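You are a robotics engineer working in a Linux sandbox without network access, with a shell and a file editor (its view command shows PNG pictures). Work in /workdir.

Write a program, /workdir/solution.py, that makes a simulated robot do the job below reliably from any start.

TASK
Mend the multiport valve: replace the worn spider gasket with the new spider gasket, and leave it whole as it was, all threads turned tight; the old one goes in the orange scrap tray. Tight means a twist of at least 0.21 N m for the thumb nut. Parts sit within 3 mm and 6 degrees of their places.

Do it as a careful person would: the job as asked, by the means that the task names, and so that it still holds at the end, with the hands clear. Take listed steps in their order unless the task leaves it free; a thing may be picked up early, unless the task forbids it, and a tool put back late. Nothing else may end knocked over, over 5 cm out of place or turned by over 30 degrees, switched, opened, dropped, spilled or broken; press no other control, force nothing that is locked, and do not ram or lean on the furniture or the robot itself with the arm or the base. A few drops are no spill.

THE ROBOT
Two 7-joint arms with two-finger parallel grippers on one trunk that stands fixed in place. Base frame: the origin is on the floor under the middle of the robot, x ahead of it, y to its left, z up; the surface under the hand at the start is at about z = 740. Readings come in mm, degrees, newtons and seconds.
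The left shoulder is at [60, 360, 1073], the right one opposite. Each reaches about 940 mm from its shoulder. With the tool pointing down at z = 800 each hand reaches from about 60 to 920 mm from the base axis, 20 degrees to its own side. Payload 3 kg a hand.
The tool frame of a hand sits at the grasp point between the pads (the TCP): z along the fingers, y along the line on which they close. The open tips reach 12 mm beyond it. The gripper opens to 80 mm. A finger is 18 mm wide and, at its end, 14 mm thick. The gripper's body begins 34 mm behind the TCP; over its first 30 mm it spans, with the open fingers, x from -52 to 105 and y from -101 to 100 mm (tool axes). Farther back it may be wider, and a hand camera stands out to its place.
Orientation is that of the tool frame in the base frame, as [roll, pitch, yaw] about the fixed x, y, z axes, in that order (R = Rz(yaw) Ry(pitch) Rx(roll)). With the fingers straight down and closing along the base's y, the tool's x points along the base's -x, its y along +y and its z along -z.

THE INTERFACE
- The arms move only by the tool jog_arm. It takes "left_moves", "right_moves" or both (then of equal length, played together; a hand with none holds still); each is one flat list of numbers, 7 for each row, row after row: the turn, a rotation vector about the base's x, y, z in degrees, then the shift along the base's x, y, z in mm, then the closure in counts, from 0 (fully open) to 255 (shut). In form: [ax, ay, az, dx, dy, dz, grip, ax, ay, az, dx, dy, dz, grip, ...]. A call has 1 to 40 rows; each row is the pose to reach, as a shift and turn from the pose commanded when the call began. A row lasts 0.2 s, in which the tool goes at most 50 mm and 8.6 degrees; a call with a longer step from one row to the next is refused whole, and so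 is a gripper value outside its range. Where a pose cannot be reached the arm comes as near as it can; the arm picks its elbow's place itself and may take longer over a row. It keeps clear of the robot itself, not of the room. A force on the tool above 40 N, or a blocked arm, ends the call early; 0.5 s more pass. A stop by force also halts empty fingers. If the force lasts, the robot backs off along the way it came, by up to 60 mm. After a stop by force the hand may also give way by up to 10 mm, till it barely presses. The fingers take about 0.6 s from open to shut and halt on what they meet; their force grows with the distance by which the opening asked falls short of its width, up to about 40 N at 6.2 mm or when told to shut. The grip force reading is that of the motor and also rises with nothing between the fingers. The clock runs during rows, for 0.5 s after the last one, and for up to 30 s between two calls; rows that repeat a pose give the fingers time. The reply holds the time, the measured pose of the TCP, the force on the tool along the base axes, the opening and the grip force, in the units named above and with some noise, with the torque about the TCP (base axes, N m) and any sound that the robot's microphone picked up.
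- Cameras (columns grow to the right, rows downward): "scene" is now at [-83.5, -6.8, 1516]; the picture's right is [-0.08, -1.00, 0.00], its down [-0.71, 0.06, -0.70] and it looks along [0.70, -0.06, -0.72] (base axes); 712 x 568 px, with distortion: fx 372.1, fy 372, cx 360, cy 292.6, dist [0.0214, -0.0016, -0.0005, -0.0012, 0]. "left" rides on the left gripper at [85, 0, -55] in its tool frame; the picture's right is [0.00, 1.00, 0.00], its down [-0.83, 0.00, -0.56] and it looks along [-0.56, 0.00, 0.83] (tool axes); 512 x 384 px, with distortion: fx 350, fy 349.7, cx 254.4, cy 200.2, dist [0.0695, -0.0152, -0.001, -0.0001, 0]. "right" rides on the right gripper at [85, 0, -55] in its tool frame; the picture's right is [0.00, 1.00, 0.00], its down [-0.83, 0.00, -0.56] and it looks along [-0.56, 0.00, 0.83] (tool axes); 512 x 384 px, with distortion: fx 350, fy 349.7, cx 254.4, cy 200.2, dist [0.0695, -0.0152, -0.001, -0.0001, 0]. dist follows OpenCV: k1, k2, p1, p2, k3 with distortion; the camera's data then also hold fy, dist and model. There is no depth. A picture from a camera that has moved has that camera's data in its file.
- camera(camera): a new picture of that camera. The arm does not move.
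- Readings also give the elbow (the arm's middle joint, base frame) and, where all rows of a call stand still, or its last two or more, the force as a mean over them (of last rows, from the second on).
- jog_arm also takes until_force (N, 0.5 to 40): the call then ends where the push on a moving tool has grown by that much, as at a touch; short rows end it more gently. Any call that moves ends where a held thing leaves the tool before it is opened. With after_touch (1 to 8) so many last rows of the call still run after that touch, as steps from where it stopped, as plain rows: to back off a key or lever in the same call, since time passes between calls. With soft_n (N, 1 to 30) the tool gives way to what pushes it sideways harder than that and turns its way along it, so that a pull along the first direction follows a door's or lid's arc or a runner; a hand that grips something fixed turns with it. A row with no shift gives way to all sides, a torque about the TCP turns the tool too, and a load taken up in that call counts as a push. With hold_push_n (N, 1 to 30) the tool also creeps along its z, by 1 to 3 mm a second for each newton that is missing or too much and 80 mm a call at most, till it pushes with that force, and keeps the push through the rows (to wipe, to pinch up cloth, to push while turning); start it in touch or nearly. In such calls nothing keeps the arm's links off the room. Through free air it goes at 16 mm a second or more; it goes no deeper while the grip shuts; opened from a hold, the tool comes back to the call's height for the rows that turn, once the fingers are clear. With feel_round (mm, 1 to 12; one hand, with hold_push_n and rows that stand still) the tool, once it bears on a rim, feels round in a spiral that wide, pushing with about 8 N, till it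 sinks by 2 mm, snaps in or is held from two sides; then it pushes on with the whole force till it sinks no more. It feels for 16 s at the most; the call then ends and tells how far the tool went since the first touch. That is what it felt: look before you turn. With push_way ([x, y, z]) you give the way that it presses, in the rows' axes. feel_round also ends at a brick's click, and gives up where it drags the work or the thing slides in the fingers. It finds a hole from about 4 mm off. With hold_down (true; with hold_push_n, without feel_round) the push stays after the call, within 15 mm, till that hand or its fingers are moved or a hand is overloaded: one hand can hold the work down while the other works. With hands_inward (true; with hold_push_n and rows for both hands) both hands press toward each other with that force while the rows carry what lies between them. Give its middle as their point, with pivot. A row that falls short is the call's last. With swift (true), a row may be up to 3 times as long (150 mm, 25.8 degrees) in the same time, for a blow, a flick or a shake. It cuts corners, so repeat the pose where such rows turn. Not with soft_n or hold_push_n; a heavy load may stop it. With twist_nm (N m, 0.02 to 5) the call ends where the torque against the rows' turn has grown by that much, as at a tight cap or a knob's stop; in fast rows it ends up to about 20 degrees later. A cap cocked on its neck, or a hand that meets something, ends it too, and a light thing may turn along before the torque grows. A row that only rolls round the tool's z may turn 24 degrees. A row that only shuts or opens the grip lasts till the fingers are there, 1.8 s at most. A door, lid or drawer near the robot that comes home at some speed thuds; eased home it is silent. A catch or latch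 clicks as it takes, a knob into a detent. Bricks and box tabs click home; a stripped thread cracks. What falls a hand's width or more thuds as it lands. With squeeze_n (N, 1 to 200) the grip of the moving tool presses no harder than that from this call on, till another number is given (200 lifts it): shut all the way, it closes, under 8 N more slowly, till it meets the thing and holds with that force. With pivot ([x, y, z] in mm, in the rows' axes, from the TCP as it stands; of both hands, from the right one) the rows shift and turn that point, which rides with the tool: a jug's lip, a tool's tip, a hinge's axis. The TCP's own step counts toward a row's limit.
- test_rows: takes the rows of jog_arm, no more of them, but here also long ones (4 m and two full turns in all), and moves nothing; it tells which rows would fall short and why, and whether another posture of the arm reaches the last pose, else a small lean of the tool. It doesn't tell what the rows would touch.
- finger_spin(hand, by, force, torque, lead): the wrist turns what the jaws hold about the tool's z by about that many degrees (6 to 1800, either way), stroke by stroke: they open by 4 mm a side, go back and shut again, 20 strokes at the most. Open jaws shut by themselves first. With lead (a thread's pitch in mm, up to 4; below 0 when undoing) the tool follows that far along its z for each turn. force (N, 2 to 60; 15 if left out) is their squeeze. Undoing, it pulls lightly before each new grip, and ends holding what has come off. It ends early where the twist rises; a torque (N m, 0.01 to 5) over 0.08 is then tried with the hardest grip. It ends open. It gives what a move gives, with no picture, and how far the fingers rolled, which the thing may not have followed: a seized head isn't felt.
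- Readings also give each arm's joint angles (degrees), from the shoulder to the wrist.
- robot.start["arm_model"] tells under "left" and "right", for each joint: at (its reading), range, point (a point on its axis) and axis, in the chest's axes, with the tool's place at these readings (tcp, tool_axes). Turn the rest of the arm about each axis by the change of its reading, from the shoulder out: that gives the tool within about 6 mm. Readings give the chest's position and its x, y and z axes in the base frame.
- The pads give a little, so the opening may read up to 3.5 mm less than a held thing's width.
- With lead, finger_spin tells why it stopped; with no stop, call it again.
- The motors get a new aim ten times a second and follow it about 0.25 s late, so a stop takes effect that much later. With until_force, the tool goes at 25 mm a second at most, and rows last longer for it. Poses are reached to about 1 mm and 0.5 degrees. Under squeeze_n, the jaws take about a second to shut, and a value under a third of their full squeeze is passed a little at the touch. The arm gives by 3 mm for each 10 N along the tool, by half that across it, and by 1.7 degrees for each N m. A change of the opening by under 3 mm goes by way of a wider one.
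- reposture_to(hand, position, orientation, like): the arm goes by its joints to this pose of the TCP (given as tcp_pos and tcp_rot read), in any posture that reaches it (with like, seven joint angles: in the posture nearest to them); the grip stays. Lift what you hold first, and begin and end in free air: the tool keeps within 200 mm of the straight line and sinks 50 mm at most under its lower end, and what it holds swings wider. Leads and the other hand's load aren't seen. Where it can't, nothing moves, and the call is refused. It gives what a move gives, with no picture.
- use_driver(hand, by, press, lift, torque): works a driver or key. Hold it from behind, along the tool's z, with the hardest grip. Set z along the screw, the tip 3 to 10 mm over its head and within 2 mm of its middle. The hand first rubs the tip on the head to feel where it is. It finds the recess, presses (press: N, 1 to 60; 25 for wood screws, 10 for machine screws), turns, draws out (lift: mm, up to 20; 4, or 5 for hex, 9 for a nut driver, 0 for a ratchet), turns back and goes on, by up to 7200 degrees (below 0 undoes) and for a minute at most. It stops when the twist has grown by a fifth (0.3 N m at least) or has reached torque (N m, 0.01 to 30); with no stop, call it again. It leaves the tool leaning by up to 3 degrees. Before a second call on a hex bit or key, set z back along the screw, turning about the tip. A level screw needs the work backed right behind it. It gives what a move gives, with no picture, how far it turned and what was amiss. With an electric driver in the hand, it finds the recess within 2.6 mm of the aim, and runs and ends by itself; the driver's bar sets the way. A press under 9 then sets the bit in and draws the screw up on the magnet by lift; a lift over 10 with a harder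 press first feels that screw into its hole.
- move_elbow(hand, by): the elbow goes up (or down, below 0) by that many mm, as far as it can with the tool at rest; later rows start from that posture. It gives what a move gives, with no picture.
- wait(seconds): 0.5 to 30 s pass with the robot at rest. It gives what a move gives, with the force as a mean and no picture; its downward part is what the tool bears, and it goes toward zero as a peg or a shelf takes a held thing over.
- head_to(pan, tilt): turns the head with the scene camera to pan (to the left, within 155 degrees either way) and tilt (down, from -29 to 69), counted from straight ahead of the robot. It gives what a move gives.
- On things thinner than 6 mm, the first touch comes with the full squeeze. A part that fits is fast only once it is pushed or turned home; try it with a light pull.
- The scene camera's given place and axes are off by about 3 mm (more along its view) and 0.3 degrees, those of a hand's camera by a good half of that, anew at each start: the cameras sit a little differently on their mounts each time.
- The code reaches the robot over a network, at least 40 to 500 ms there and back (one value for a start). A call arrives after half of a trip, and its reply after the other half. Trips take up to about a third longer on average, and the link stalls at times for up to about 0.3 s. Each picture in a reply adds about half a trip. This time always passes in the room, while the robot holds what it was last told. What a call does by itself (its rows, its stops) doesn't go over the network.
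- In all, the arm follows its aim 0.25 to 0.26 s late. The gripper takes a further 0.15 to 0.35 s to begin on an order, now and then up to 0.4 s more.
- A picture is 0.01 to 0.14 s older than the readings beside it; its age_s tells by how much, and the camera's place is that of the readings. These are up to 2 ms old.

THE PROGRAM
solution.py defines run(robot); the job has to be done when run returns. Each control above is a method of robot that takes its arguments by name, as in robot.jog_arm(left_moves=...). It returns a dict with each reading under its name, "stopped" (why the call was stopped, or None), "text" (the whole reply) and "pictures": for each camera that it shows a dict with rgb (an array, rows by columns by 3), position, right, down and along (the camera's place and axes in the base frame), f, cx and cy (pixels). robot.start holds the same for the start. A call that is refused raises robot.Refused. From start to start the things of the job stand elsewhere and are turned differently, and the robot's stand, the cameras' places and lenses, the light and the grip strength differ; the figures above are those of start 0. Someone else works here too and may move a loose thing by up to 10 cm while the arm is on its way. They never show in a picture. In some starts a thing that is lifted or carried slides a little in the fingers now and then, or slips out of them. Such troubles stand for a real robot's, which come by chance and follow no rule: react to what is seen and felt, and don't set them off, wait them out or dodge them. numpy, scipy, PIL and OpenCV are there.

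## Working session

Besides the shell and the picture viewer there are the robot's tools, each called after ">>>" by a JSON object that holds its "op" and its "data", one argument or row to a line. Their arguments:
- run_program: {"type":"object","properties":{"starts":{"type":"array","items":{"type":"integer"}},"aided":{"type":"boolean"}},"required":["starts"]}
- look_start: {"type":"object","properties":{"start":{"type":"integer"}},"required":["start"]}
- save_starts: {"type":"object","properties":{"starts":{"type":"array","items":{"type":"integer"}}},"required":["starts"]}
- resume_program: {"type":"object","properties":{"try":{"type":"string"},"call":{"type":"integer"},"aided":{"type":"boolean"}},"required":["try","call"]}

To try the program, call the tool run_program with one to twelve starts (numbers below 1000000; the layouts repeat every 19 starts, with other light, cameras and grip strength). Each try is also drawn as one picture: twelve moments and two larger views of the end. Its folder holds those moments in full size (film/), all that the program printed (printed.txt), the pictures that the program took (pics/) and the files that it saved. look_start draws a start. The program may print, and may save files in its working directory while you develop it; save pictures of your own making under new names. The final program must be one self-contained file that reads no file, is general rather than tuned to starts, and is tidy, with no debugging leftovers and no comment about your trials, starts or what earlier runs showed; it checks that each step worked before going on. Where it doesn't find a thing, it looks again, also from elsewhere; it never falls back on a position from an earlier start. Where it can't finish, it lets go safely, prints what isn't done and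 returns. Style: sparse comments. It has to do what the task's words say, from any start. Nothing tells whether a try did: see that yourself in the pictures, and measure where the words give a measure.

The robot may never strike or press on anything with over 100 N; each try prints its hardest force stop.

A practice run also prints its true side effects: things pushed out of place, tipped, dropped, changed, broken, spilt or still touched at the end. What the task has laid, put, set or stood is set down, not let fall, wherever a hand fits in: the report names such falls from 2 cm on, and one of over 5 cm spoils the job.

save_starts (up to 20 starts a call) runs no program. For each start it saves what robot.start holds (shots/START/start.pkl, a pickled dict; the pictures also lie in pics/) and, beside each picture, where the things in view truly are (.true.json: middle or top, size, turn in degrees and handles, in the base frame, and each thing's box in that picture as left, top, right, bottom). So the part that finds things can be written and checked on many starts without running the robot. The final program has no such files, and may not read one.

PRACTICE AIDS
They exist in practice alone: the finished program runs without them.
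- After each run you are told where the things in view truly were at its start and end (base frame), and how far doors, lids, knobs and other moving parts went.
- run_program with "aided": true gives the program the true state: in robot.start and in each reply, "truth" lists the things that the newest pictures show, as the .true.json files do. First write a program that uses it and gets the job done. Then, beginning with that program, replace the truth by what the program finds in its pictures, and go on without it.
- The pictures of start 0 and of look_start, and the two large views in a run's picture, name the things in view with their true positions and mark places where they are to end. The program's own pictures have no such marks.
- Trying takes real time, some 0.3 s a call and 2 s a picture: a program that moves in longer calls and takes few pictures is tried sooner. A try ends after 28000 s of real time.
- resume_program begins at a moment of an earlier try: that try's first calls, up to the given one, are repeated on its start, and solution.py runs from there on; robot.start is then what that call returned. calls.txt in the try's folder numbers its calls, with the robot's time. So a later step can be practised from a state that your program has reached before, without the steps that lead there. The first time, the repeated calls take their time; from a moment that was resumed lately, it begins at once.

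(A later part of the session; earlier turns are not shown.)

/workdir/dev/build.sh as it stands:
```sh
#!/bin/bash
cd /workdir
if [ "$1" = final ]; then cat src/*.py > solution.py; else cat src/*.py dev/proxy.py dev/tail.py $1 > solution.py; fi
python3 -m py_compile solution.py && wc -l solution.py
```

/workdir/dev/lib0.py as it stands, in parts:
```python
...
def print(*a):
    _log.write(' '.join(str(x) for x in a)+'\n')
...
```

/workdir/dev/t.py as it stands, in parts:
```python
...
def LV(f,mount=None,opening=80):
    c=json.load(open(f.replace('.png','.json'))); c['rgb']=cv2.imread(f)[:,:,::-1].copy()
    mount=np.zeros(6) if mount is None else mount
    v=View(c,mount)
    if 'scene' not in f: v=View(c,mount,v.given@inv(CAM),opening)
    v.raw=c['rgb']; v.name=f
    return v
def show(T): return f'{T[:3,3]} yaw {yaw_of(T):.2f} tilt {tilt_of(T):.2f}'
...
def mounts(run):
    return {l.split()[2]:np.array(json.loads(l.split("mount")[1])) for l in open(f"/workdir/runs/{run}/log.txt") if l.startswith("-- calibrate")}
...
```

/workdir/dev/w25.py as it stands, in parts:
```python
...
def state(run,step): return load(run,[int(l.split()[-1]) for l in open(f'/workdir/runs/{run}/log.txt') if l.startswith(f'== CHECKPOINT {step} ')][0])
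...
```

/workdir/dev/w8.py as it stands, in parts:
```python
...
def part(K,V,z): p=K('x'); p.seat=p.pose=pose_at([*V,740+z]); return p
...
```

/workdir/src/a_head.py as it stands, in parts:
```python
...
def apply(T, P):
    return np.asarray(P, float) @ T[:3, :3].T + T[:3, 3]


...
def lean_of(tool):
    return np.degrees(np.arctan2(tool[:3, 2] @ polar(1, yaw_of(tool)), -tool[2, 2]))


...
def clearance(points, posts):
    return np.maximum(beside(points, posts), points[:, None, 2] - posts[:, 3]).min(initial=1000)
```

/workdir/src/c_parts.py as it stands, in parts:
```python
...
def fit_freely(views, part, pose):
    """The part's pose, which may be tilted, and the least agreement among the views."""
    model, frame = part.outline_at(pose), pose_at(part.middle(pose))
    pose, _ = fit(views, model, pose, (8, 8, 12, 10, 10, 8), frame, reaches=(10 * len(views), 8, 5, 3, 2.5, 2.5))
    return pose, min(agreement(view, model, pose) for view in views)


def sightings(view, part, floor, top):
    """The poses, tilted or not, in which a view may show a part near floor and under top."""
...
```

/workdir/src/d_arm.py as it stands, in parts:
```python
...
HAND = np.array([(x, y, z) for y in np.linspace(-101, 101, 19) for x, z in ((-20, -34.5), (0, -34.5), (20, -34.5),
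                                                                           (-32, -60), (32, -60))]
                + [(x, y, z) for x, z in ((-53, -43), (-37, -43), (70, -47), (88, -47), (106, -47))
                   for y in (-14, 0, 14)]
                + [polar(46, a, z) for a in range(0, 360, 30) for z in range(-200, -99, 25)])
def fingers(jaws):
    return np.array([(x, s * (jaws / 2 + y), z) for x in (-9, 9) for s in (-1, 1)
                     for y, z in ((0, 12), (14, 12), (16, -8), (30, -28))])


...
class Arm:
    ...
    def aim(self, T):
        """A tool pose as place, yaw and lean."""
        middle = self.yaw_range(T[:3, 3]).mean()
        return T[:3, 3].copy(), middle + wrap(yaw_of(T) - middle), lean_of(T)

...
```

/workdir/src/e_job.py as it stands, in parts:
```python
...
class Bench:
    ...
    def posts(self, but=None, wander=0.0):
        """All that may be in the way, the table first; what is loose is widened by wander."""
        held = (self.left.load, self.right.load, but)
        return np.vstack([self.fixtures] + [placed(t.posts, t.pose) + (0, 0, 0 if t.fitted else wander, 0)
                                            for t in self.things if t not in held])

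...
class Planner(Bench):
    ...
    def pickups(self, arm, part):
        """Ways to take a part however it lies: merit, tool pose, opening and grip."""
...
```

>>> {"op": "run_program", "data": {
  "starts": [703,704,705,706,707,708,709,710,711,712,713,714]
}}

```text
start 703: the program ran to its end; ended at 940 s after 350 calls; force stops 0; side effects: none; picture: runs/033_start703/film.png
truly, at the start (base frame, mm): new spider gasket middle [660.0, -497.0, 763.0], turned -120.0 degrees; valve cover middle [696.0, -110.0, 851.0], turned -90.0 degrees; valve handle middle [644.0, -110.0, 887.0], turned -90.0 degrees; thumb nut middle [772.0, -110.0, 853.0], turned -90.0 degrees; thumb nut middle [627.0, -35.0, 853.0], turned -90.0 degrees; thumb nut middle [627.0, -186.0, 853.0], turned -90.0 degrees; scrap top [700.0, 290.0, 744.0], turned -90.0 degrees; orange scrap tray middle [700.0, 290.0, 752.0], turned -90.0 degrees
truly, at the end (base frame, mm): valve cover middle [697.0, -109.0, 851.0], turned -90.0 degrees; valve handle middle [643.0, -110.0, 888.0], turned -90.0 degrees; thumb nut middle [772.0, -110.0, 853.0], turned 102.0 degrees; thumb nut middle [627.0, -35.0, 853.0], turned 148.0 degrees; thumb nut middle [627.0, -186.0, 853.0], turned 109.0 degrees; worn spider gasket middle [696.0, 289.0, 747.0], turned -90.0 degrees; scrap top [700.0, 290.0, 744.0], turned -90.0 degrees; gasket board middle [660.0, -497.0, 750.0], turned -120.0 degrees
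Trouble: the thumb nut 2 is no longer where it was.

start 704: the program ran to its end; ended at 994 s after 353 calls; force stops 0; side effects: none; picture: runs/033_start704/film.png
truly, at the start (base frame, mm): new spider gasket middle [686.0, -444.0, 763.0], turned -90.0 degrees; valve cover middle [696.0, -60.0, 851.0], turned -90.0 degrees; valve handle middle [644.0, -60.0, 887.0], turned -90.0 degrees; thumb nut middle [772.0, -60.0, 853.0], turned -90.0 degrees; thumb nut middle [627.0, 15.0, 853.0], turned -90.0 degrees; thumb nut middle [627.0, -136.0, 853.0], turned -90.0 degrees; scrap top [700.0, 340.0, 744.0], turned -90.0 degrees
truly, at the end (base frame, mm): valve rotor middle [680.0, -60.0, 849.0], turned -90.0 degrees; valve cover middle [696.0, -60.0, 851.0], turned -90.0 degrees; valve handle middle [643.0, -60.0, 888.0], turned -90.0 degrees; thumb nut middle [772.0, -60.0, 853.0], turned 112.0 degrees; thumb nut middle [627.0, 15.0, 853.0], turned 118.0 degrees; thumb nut middle [627.0, -136.0, 853.0], turned 120.0 degrees; worn spider gasket middle [701.0, 341.0, 747.0], turned -90.0 degrees; scrap top [700.0, 340.0, 744.0], turned -90.0 degrees
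Trouble: the cover is no longer where it was.

start 705: the program ran to its end; ended at 1114 s after 395 calls; force stops 0; side effects: none; picture: runs/033_start705/film.png
truly, at the start (base frame, mm): new spider gasket middle [840.0, -532.0, 763.0], turned -65.0 degrees; valve cover middle [746.0, -110.0, 851.0], turned -90.0 degrees; valve handle middle [694.0, -110.0, 887.0], turned -90.0 degrees; thumb nut middle [822.0, -110.0, 853.0], turned -90.0 degrees; thumb nut middle [677.0, -35.0, 853.0], turned -90.0 degrees; thumb nut middle [677.0, -185.0, 853.0], turned -90.0 degrees; scrap top [750.0, 290.0, 744.0], turned -90.0 degrees
truly, at the end (base frame, mm): valve cover middle [747.0, -110.0, 851.0], turned -90.0 degrees; valve handle middle [694.0, -110.0, 888.0], turned -91.0 degrees; thumb nut middle [822.0, -110.0, 853.0], turned -7.0 degrees; thumb nut middle [677.0, -35.0, 853.0], turned 114.0 degrees; thumb nut middle [677.0, -185.0, 853.0], turned 97.0 degrees; worn spider gasket middle [751.0, 290.0, 747.0], turned -90.0 degrees; scrap top [750.0, 290.0, 744.0], turned -90.0 degrees

start 706: the program ran to its end; ended at 932 s after 339 calls; force stops 0; side effects: none; picture: runs/033_start706/film.png
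truly, at the start (base frame, mm): new spider gasket middle [662.0, -486.0, 763.0], turned -82.0 degrees; valve cover middle [696.0, -110.0, 851.0], turned -90.0 degrees; valve handle middle [644.0, -110.0, 887.0], turned -90.0 degrees; thumb nut middle [772.0, -110.0, 853.0], turned -90.0 degrees; thumb nut middle [627.0, -35.0, 853.0], turned -90.0 degrees; thumb nut middle [627.0, -186.0, 853.0], turned -90.0 degrees; scrap top [700.0, 290.0, 744.0], turned -90.0 degrees; gasket board middle [661.0, -486.0, 750.0], turned -82.0 degrees; orange scrap tray middle [700.0, 290.0, 752.0], turned -90.0 degrees
truly, at the end (base frame, mm): valve cover middle [696.0, -112.0, 851.0], turned -90.0 degrees; valve handle middle [644.0, -111.0, 888.0], turned -90.0 degrees; thumb nut middle [772.0, -110.0, 853.0], turned 94.0 degrees; thumb nut middle [627.0, -35.0, 853.0], turned 110.0 degrees; thumb nut middle [627.0, -186.0, 853.0], turned 106.0 degrees; worn spider gasket middle [700.0, 292.0, 747.0], turned -90.0 degrees; scrap top [700.0, 290.0, 744.0], turned -90.0 degrees; gasket board middle [661.0, -486.0, 750.0], turned -82.0 degrees

start 707: the program ran to its end; ended at 1058 s after 389 calls; force stops 0; side effects: none; picture: runs/033_start707/film.png
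truly, at the start (base frame, mm): new spider gasket middle [814.0, -385.0, 763.0], turned -103.0 degrees; valve cover middle [796.0, -110.0, 851.0], turned -90.0 degrees; valve handle middle [744.0, -110.0, 887.0], turned -90.0 degrees; thumb nut middle [872.0, -110.0, 853.0], turned -90.0 degrees; thumb nut middle [727.0, -35.0, 853.0], turned -90.0 degrees; thumb nut middle [727.0, -186.0, 853.0], turned -90.0 degrees; scrap top [800.0, 290.0, 744.0], turned -90.0 degrees; orange scrap tray middle [800.0, 290.0, 752.0], turned -90.0 degrees
truly, at the end (base frame, mm): valve cover middle [796.0, -110.0, 851.0], turned -90.0 degrees; valve handle middle [745.0, -111.0, 888.0], turned -90.0 degrees; thumb nut middle [872.0, -110.0, 853.0], turned 16.0 degrees; thumb nut middle [727.0, -35.0, 853.0], turned 109.0 degrees; thumb nut middle [727.0, -186.0, 853.0], turned 119.0 degrees; worn spider gasket middle [801.0, 291.0, 747.0], turned -90.0 degrees; scrap top [800.0, 290.0, 744.0], turned -90.0 degrees

start 708: the program ran to its end; ended at 1389 s after 453 calls; force stops 0; side effects: none; picture: runs/033_start708/film.png
truly, at the start (base frame, mm): new spider gasket middle [797.0, -276.0, 763.0], turned -82.0 degrees; valve cover middle [797.0, 40.0, 851.0], turned -90.0 degrees; valve handle middle [744.0, 40.0, 887.0], turned -90.0 degrees; thumb nut middle [872.0, 40.0, 853.0], turned -90.0 degrees; thumb nut middle [727.0, 115.0, 853.0], turned -90.0 degrees; thumb nut middle [727.0, -36.0, 853.0], turned -90.0 degrees; scrap top [800.0, 440.0, 744.0], turned -90.0 degrees
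truly, at the end (base frame, mm): valve cover middle [796.0, 40.0, 851.0], turned -90.0 degrees; valve handle middle [744.0, 41.0, 888.0], turned -90.0 degrees; thumb nut middle [872.0, 40.0, 853.0], turned -23.0 degrees; thumb nut middle [727.0, 115.0, 853.0], turned 91.0 degrees; thumb nut middle [727.0, -36.0, 853.0], turned 105.0 degrees; worn spider gasket middle [797.0, 441.0, 747.0], turned -18.0 degrees; scrap top [800.0, 440.0, 744.0], turned -90.0 degrees
Trouble: the cover is no longer where it was.

start 709: the program ran to its end; ended at 937 s after 331 calls; force stops 0; side effects: none; picture: runs/033_start709/film.png
truly, at the start (base frame, mm): new spider gasket middle [837.0, -289.0, 763.0], turned -104.0 degrees; valve cover middle [697.0, 40.0, 851.0], turned -90.0 degrees; valve handle middle [644.0, 40.0, 887.0], turned -90.0 degrees; thumb nut middle [772.0, 40.0, 853.0], turned -90.0 degrees; thumb nut middle [627.0, 115.0, 853.0], turned -90.0 degrees; thumb nut middle [627.0, -36.0, 853.0], turned -90.0 degrees; scrap top [700.0, 440.0, 744.0], turned -90.0 degrees
truly, at the end (base frame, mm): valve cover middle [696.0, 40.0, 851.0], turned -90.0 degrees; valve handle middle [643.0, 39.0, 887.0], turned -89.0 degrees; thumb nut middle [772.0, 40.0, 853.0], turned 82.0 degrees; thumb nut middle [627.0, 115.0, 853.0], turned -9.0 degrees; thumb nut middle [627.0, -36.0, 853.0], turned 107.0 degrees; worn spider gasket middle [699.0, 440.0, 747.0], turned -18.0 degrees; scrap top [700.0, 440.0, 744.0], turned -90.0 degrees

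start 710: the program ran to its end; ended at 1229 s after 394 calls; force stops 0; side effects: none; picture: runs/033_start710/film.png
truly, at the start (base frame, mm): new spider gasket middle [688.0, -323.0, 763.0], turned -115.0 degrees; valve cover middle [747.0, 40.0, 851.0], turned -90.0 degrees; valve handle middle [694.0, 40.0, 887.0], turned -90.0 degrees; thumb nut middle [822.0, 40.0, 853.0], turned -90.0 degrees; thumb nut middle [677.0, 115.0, 853.0], turned -90.0 degrees; thumb nut middle [677.0, -36.0, 853.0], turned -90.0 degrees; scrap top [750.0, 440.0, 744.0], turned -90.0 degrees; gasket board middle [688.0, -322.0, 750.0], turned -115.0 degrees; orange scrap tray middle [750.0, 440.0, 752.0], turned -90.0 degrees; leaflet middle [991.0, -67.0, 873.0], turned -101.0 degrees
truly, at the end (base frame, mm): valve cover middle [746.0, 40.0, 851.0], turned -90.0 degrees; valve handle middle [692.0, 40.0, 888.0], turned -90.0 degrees; thumb nut middle [822.0, 40.0, 853.0], turned -38.0 degrees; thumb nut middle [677.0, 115.0, 853.0], turned 107.0 degrees; thumb nut middle [677.0, -36.0, 853.0], turned 110.0 degrees; worn spider gasket middle [750.0, 440.0, 747.0], turned -18.0 degrees; scrap top [750.0, 440.0, 744.0], turned -90.0 degrees

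start 711: the program ran to its end; ended at 1095 s after 435 calls; force stops 0; side effects: none; picture: runs/033_start711/film.png
truly, at the start (base frame, mm): new spider gasket middle [737.0, -301.0, 763.0], turned -76.0 degrees; valve cover middle [696.0, -10.0, 851.0], turned -90.0 degrees; valve handle middle [644.0, -10.0, 887.0], turned -90.0 degrees; thumb nut middle [772.0, -10.0, 853.0], turned -90.0 degrees; thumb nut middle [627.0, 65.0, 853.0], turned -90.0 degrees; thumb nut middle [627.0, -86.0, 853.0], turned -90.0 degrees; scrap top [700.0, 390.0, 744.0], turned -90.0 degrees; orange scrap tray middle [700.0, 390.0, 752.0], turned -90.0 degrees; gasket board middle [736.0, -301.0, 750.0], turned -76.0 degrees
truly, at the end (base frame, mm): valve cover middle [697.0, -10.0, 851.0], turned -90.0 degrees; valve handle middle [644.0, -10.0, 888.0], turned -90.0 degrees; thumb nut middle [772.0, -10.0, 853.0], turned 131.0 degrees; thumb nut middle [627.0, 65.0, 853.0], turned 113.0 degrees; thumb nut middle [627.0, -86.0, 853.0], turned 101.0 degrees; worn spider gasket middle [698.0, 391.0, 747.0], turned -18.0 degrees; scrap top [700.0, 390.0, 744.0], turned -90.0 degrees
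Trouble: the thumb nut 1 has slipped out.
Trouble: the fingers have landed on something at the thumb nut 1.
Trouble: the fingers have landed on something at the thumb nut 1.
Trouble: the fingers have landed on something at the thumb nut 1.
Trouble: the fingers have landed on something at the thumb nut 1.

start 712: the program ran to its end; ended at 1092 s after 402 calls; force stops 0; side effects: none; picture: runs/033_start712/film.png
truly, at the start (base frame, mm): new spider gasket middle [811.0, -410.0, 763.0], turned -78.0 degrees; valve cover middle [746.0, -110.0, 851.0], turned -90.0 degrees; valve handle middle [694.0, -110.0, 887.0], turned -90.0 degrees; thumb nut middle [822.0, -110.0, 853.0], turned -90.0 degrees; thumb nut middle [677.0, -35.0, 853.0], turned -90.0 degrees; thumb nut middle [677.0, -186.0, 853.0], turned -90.0 degrees; scrap top [750.0, 290.0, 744.0], turned -90.0 degrees; gasket board middle [810.0, -410.0, 750.0], turned -78.0 degrees
truly, at the end (base frame, mm): valve cover middle [747.0, -110.0, 851.0], turned -90.0 degrees; valve handle middle [694.0, -111.0, 888.0], turned -90.0 degrees; thumb nut middle [822.0, -110.0, 853.0], turned 13.0 degrees; thumb nut middle [677.0, -35.0, 853.0], turned 46.0 degrees; thumb nut middle [677.0, -186.0, 853.0], turned 96.0 degrees; worn spider gasket middle [747.0, 291.0, 747.0], turned -90.0 degrees; scrap top [750.0, 290.0, 744.0], turned -90.0 degrees

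start 713: the program ran to its end; ended at 886 s after 326 calls; force stops 0; side effects: none; picture: runs/033_start713/film.png
truly, at the start (base frame, mm): new spider gasket middle [744.0, -554.0, 763.0], turned -77.0 degrees; valve cover middle [696.0, -110.0, 851.0], turned -90.0 degrees; valve handle middle [644.0, -110.0, 887.0], turned -90.0 degrees; thumb nut middle [772.0, -110.0, 853.0], turned -90.0 degrees; thumb nut middle [627.0, -35.0, 853.0], turned -90.0 degrees; thumb nut middle [627.0, -185.0, 853.0], turned -90.0 degrees; scrap top [700.0, 290.0, 744.0], turned -90.0 degrees; orange scrap tray middle [700.0, 290.0, 752.0], turned -90.0 degrees
truly, at the end (base frame, mm): valve cover middle [696.0, -110.0, 851.0], turned -89.0 degrees; valve handle middle [643.0, -111.0, 888.0], turned -90.0 degrees; thumb nut middle [772.0, -110.0, 853.0], turned 125.0 degrees; thumb nut middle [627.0, -35.0, 853.0], turned 102.0 degrees; thumb nut middle [627.0, -185.0, 853.0], turned 99.0 degrees; worn spider gasket middle [698.0, 289.0, 747.0], turned -90.0 degrees; scrap top [700.0, 290.0, 744.0], turned -90.0 degrees

start 714: the program ran to its end; ended at 919 s after 343 calls; force stops 0; side effects: none; picture: runs/033_start714/film.png
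truly, at the start (base frame, mm): new spider gasket middle [767.0, -448.0, 763.0], turned -60.0 degrees; valve cover middle [696.0, -60.0, 851.0], turned -90.0 degrees; valve handle middle [644.0, -60.0, 887.0], turned -90.0 degrees; thumb nut middle [772.0, -60.0, 853.0], turned -90.0 degrees; thumb nut middle [627.0, 15.0, 853.0], turned -90.0 degrees; thumb nut middle [627.0, -136.0, 853.0], turned -90.0 degrees; scrap top [700.0, 340.0, 744.0], turned -90.0 degrees; orange scrap tray middle [700.0, 340.0, 752.0], turned -90.0 degrees
truly, at the end (base frame, mm): valve cover middle [697.0, -60.0, 851.0], turned -90.0 degrees; valve handle middle [644.0, -60.0, 888.0], turned -90.0 degrees; thumb nut middle [772.0, -60.0, 853.0], turned 8.0 degrees; thumb nut middle [627.0, 15.0, 853.0], turned 88.0 degrees; thumb nut middle [627.0, -136.0, 853.0], turned 106.0 degrees; worn spider gasket middle [700.0, 339.0, 747.0], turned -90.0 degrees; scrap top [701.0, 340.0, 744.0], turned -90.0 degrees
```

View /workdir/runs/033_start711/film.png

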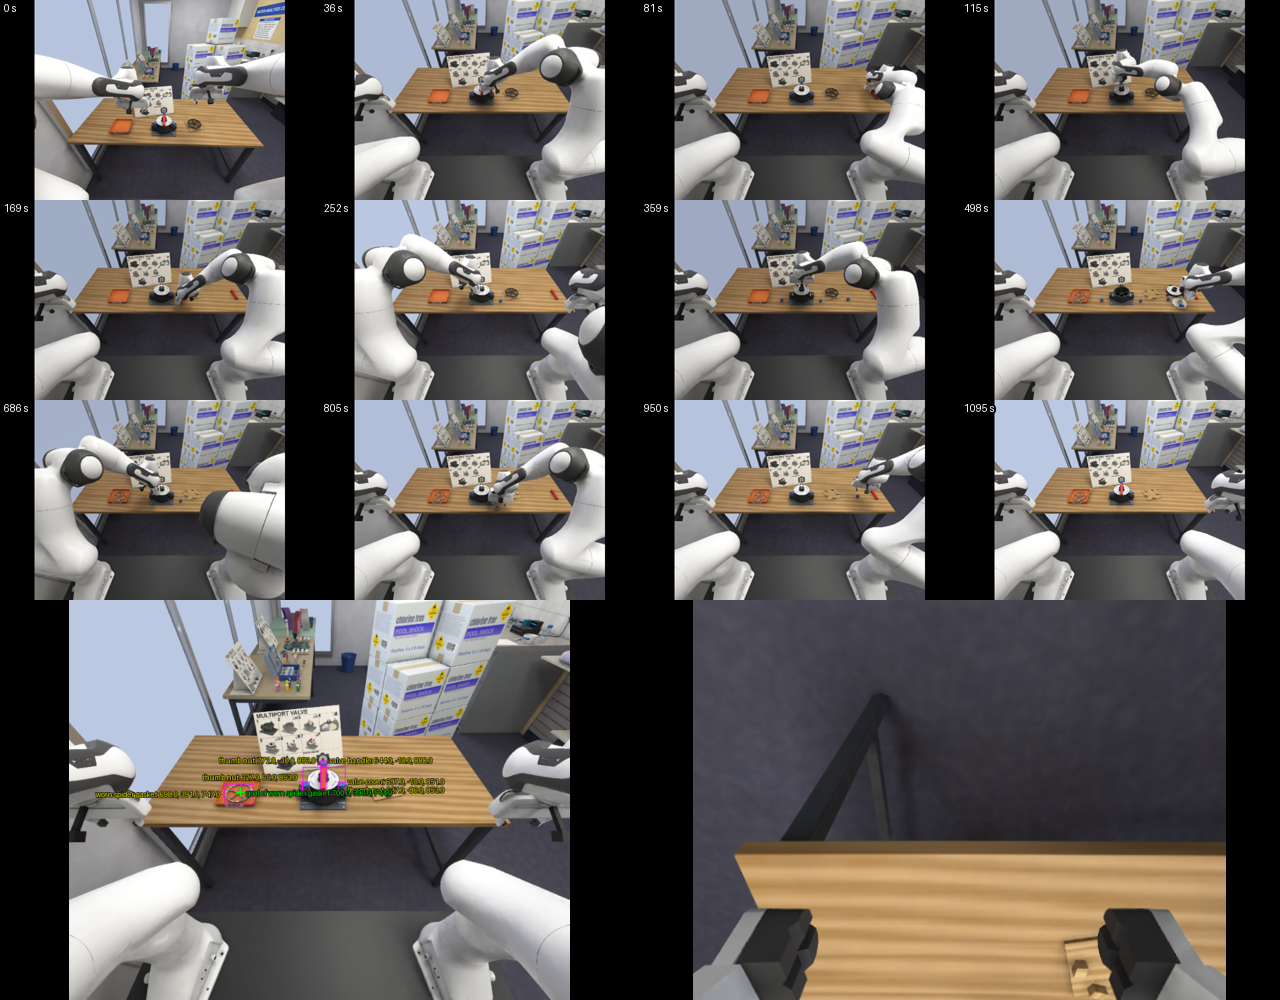

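```bash
cd /workdir; cp solution.py old/solution_033.py; cp -r src old/src_033; ls runs/033_start711; cat runs/033_start711/printed.txt; sed -n 1,5p runs/033_start711/calls.txt; ls runs/033_start711/pics | grep png | tr '\n' ' '
```

```text
calls.txt
film
film.png
pics
printed.txt
solution.py
Trouble: the thumb nut 1 has slipped out.
Trouble: the fingers have landed on something at the thumb nut 1.
Trouble: the fingers have landed on something at the thumb nut 1.
Trouble: the fingers have landed on something at the thumb nut 1.
Trouble: the fingers have landed on something at the thumb nut 1.
1 3.0 s jog_arm
2 5.8 s jog_arm
3 7.0 s head_to
4 7.1 s camera
5 13.3 s jog_arm
000_left.png 000_right.png 000_scene.png 005_scene.png 008_right.png 010_right.png 013_right.png 015_right.png 018_right.png 026_left.png 028_left.png 030_left.png 034_right.png 045_right.png 075_right.png 104_left.png 131_right.png 142_right.png 155_right.png 161_left.png 170_left.png 175_left.png 177_left.png 181_right.png 183_right.png 190_right.png 198_right.png 200_right.png 202_right.png 204_right.png 207_right.png 213_right.png 223_right.png 225_right.png 227_right.png 233_right.png 241_right.png 243_right.png 245_right.png 252_right.png 285_right.png 288_left.png 290_left.png 297_left.png 326_left.png 329_right.png 333_right.png 343_right.png 345_right.png 354_right.png 356_right.png 365_right.png 367_right.png 376_right.png 378_right.png 387_right.png 389_right.png 404_right.png 406_right.png 408_right.png 422_right.png 425_right.png 427_right.png 429_right.png 431_right.png 437_right.png 467_right.png 469_right.png 471_right.png 479_right.png 485_right.png 
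```

```bash
cd /workdir; python3 - <<'E'
import cv2,numpy as np
ns=[329,333,343,345,354,356,365,367,376,378,387,389,404,406,408,422]
ims=[cv2.putText(cv2.imread(f'runs/033_start711/pics/{n}_right.png')[::-1,::-1].copy(),str(n),(5,30),0,1,(0,255,0),2) for n in ns]
cv2.imwrite('dev/m.png',np.vstack([np.hstack(ims[i:i+4]) for i in range(0,16,4)]))
E
echo ok
```

```text
ok
```

View /workdir/dev/m.png

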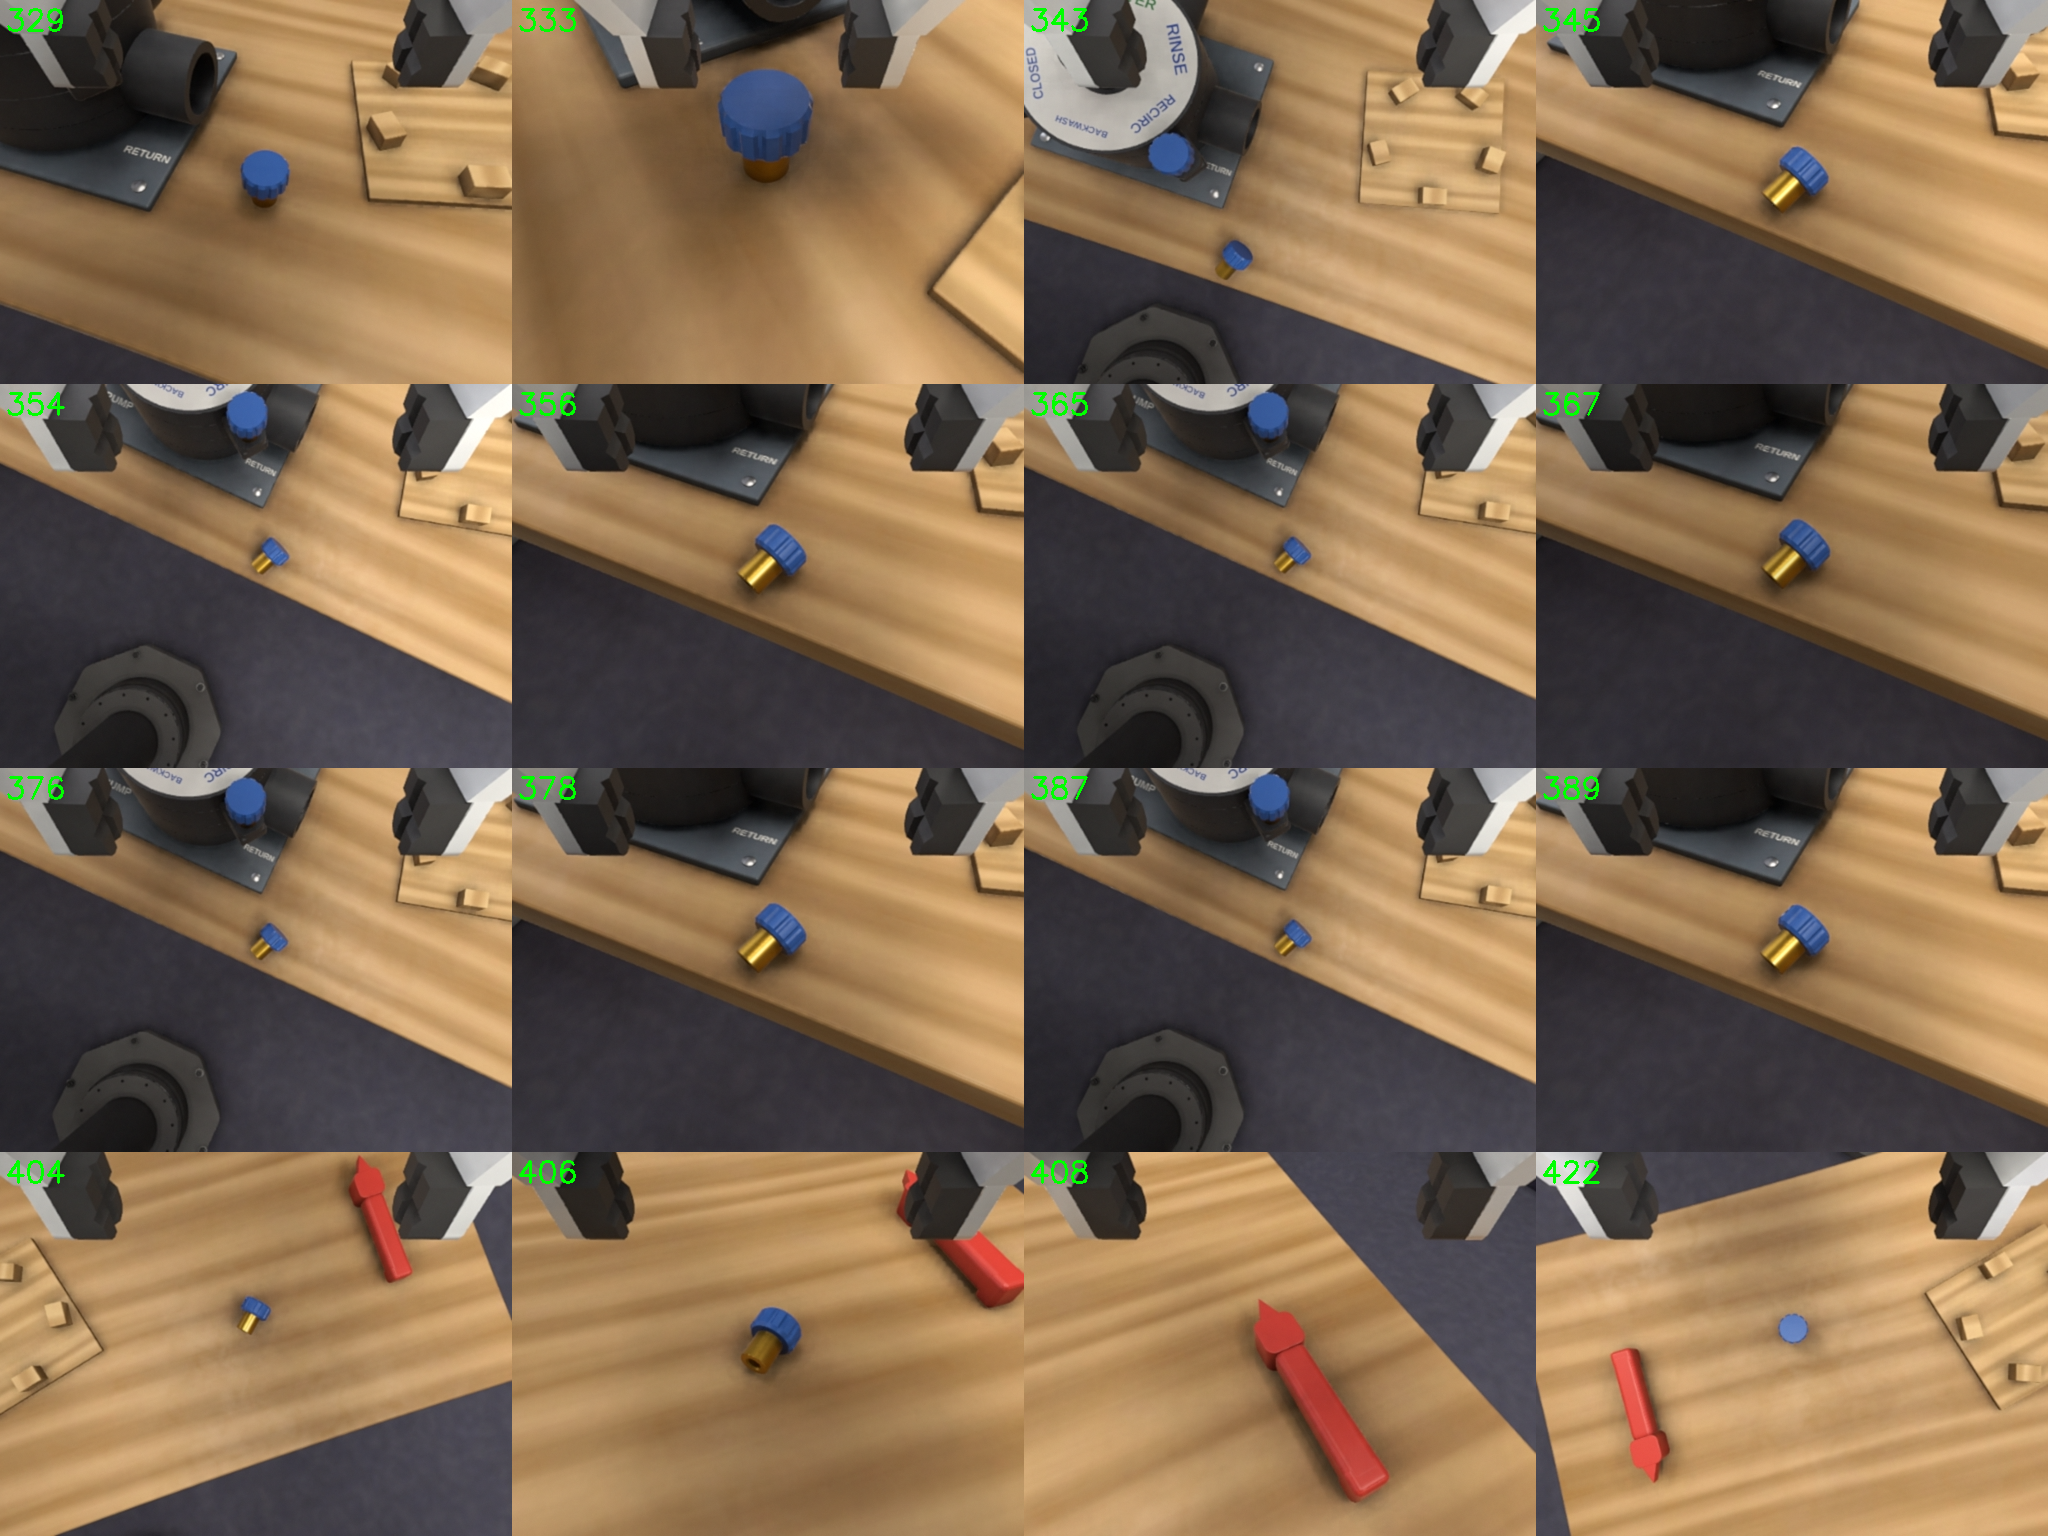

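```bash
cd /workdir; dev/build.sh
```

```text
1622 solution.py
```

>>> {"op": "run_program", "data": {
  "starts": [711],
  "aided": true
}}

```text
start 711: the program ran to its end; ended at 909 s after 333 calls; force stops 0; side effects: none; picture: runs/034_start711/film.png
truly, at the start (base frame, mm): new spider gasket middle [737.0, -301.0, 763.0], turned -76.0 degrees; valve cover middle [696.0, -10.0, 851.0], turned -90.0 degrees; valve handle middle [644.0, -10.0, 887.0], turned -90.0 degrees; thumb nut middle [772.0, -10.0, 853.0], turned -90.0 degrees; thumb nut middle [627.0, 65.0, 853.0], turned -90.0 degrees; thumb nut middle [627.0, -86.0, 853.0], turned -90.0 degrees; scrap top [700.0, 390.0, 744.0], turned -90.0 degrees; orange scrap tray middle [700.0, 390.0, 752.0], turned -90.0 degrees; gasket board middle [736.0, -301.0, 750.0], turned -76.0 degrees
truly, at the end (base frame, mm): valve cover middle [696.0, -10.0, 851.0], turned -90.0 degrees; valve handle middle [643.0, -11.0, 888.0], turned -90.0 degrees; thumb nut middle [772.0, -10.0, 853.0], turned 112.0 degrees; thumb nut middle [627.0, 65.0, 853.0], turned 112.0 degrees; thumb nut middle [627.0, -86.0, 853.0], turned 106.0 degrees; worn spider gasket middle [698.0, 390.0, 747.0], turned -18.0 degrees; scrap top [700.0, 390.0, 744.0], turned -90.0 degrees
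```

```bash
cd /workdir; cat dev/w25.py; grep -n "" runs/033_start711/calls.txt | sed -n 278,350p | cut -d: -f2 | tr '\n' ';'; cat runs/033_start711/pics/345_right.json | head -30
```

```text
exec(open('/workdir/dev/off.py').read())
def state(run,step): return load(run,[int(l.split()[-1]) for l in open(f'/workdir/runs/{run}/log.txt') if l.startswith(f'== CHECKPOINT {step} ')][0])
def plot(job,extra=[],out='/workdir/dev/m.png'):
    im=np.full((700,1700,3),255,np.uint8); uv=lambda p:(int(850-p[1]),int(1150-p[0]))
    for p in job.places: cv2.circle(im,uv(p),2,(150,220,150),-1)
    for x,y,r,t in job.posts()[1:]: cv2.circle(im,uv((x,y)),int(r),(0,0,0),1)
    for a in (job.left,job.right): cv2.circle(im,uv(a.shoulder),785,(255,0,0),1)
    for p in extra: cv2.circle(im,uv(p),3,(0,0,255),-1)
    cv2.imwrite(out,im)
if __name__=='__main__':
    job=state('028_start316',5); plot(job)
    p=job.rotor
    for arm in (job.right,job.left):
        p.arm=arm; m,p.pose,p.grip=job.best_grip(p); print(arm.side,m,lean_of(p.grip))
        try: print(show(job.vacancy(p)))
        except Mishap as e: print(e)
278 763.8 s jog_arm;279 763.9 s camera;280 768.0 s jog_arm;281 771.2 s jog_arm;282 771.3 s camera;283 773.6 s jog_arm;284 776.2 s reposture_to;285 779.2 s jog_arm;286 779.3 s camera;287 780.4 s jog_arm;288 781.3 s jog_arm;289 783.7 s jog_arm;290 785.1 s jog_arm;291 786.5 s jog_arm;292 788.4 s jog_arm;293 789.8 s jog_arm;294 791.0 s jog_arm;295 793.6 s jog_arm;296 793.6 s camera;297 798.1 s jog_arm;298 798.2 s camera;299 799.1 s test_rows;300 804.5 s jog_arm;301 805.5 s jog_arm;302 807.1 s jog_arm;303 808.0 s jog_arm;304 809.2 s jog_arm;305 816.5 s jog_arm;306 816.5 s camera;307 821.1 s jog_arm;308 821.1 s camera;309 822.1 s test_rows;310 824.8 s jog_arm;311 825.7 s jog_arm;312 826.7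 s jog_arm;313 828.5 s jog_arm;314 829.9 s jog_arm;315 831.0 s jog_arm;316 833.4 s jog_arm;317 833.5 s camera;318 837.8 s jog_arm;319 837.8 s camera;320 838.7 s test_rows;321 844.5 s jog_arm;322 845.5 s jog_arm;323 847.3 s jog_arm;324 848.6 s jog_arm;325 849.8 s jog_arm;326 856.9 s jog_arm;327 857.0 s camera;328 861.7 s jog_arm;329 861.8 s camera;330 862.9 s test_rows;331 865.5 s jog_arm;332 866.5 s jog_arm;333 867.5 s jog_arm;334 868.6 s jog_arm;335 870.0 s jog_arm;336 871.2 s jog_arm;337 873.6 s jog_arm;338 873.7 s camera;339 878.6 s jog_arm;340 878.7 s camera;341 879.6 s test_rows;342 882.2 s jog_arm;343 883.2 s jog_arm;344 884.2 s jog_arm;345 886.8 s jog_arm;346 888.6 s jog_arm;347 889.8 s jog_arm;348 890.8 s test_rows;349 897.2 s jog_arm;350 900.9 s jog_arm;{"position": [441.5, -192.0, 924.5], "right": [-0.4098, 0.9122, -0.0008], "down": [0.7544, 0.3394, 0.5618], "along": [0.5128, 0.2297, -0.8272], "f": 350.0, "cx": 254.4, "cy": 200.2, "fy": 349.7, "dist": [0.0695, -0.0152, -0.001, -0.0001, 0], "model": "radial", "age_s": 0.053}
```

```bash
cd /workdir; cat > dev/w40.py <<'E'
exec(open('/workdir/dev/t.py').read())
exec(open('/workdir/dev/w25.py').read().split('if __name__')[0])
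job=state('034_start711',12); part=job.steps[0][1]; print(part.name)
M=mounts('034_start711')
for a,b in ((343,345),(354,356),(365,367),(376,378),(387,389)):
    v1,v2=[LV(f'/workdir/runs/033_start711/pics/{n}_right.png',M['right']) for n in (a,b)]
    floor=np.array([560,-130,job.table])
    f=sorted(sightings(v1,part,floor,job.table+140),key=lambda m:-m[1])[:6]
    pose,q=max([fit_freely([v1,v2],part,p) for p,_ in f],key=lambda m:m[1]); print(show(pose),q)
part.pose=pose; part.fitted=False; arm=job.right
for k in range(5):
    o=sorted(job.pickups(arm,part),key=lambda o:-o[0])
    m,T,j,g=o[0]; print(len(o),round(m),arm.aim(T),j,'tip',lean_of(g), 'clear',clearance(apply(T,HAND),job.posts(but=part)),clearance(apply(T,fingers(j)),job.posts(but=part)))
    part.balked.append(part.pose@g)
E
python3 dev/w40.py
```

```text
thumb nut 1
[ 534.5 -137.   748.6] yaw 5.5 tilt 70.8 axis [0.86, -0.38, 0.33] 0.7627118644067796
[627.2 -86.4 839.6] yaw 44.8 tilt 1.6 axis [-0.03, 0.01, 1.0] 0.0
[ 533.9 -136.8  748.9] yaw 21.1 tilt 72.0 axis [0.87, -0.38, 0.31] 0.6949152542372882
[ 534.3 -136.9  748.7] yaw 22.0 tilt 71.3 axis [0.86, -0.39, 0.32] 0.6694915254237288
[ 535.4 -137.1  747.1] yaw 23.4 tilt 68.4 axis [0.85, -0.38, 0.37] 0.7565217391304347
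47 -59 (array([ 555.7, -146.2,  756. ]), np.float64(180.1887745094783), np.float64(23.352118066989213)) 49 tip -45.0 clear 3.566781458748018 1.1884821334658682
47 -58 (array([ 555.7, -146.2,  756. ]), np.float64(0.18877450947833552), np.float64(-23.352118066989195)) 49 tip 45.000000000000014 clear 3.5667814587480215 1.1884821334658682
47 -69 (array([ 555.7, -146.2,  756. ]), np.float64(178.8748690226179), np.float64(13.916346965441633)) 49 tip -53.999999999999986 clear 6.812872976638225 1.9606239109781427
47 -87 (array([ 555.7, -146.2,  756. ]), np.float64(-71.1251309773821), np.float64(-41.6229221954472)) 49 tip 27.00000000000001 clear 4.877394410724861 0.8245266760565073
47 -116 (array([ 555.7, -146.2,  756. ]), np.float64(180.1887745094783), np.float64(14.230061320835576)) 49 tip -53.999999999999986 clear 4.372140644099481 1.928801577347599
```

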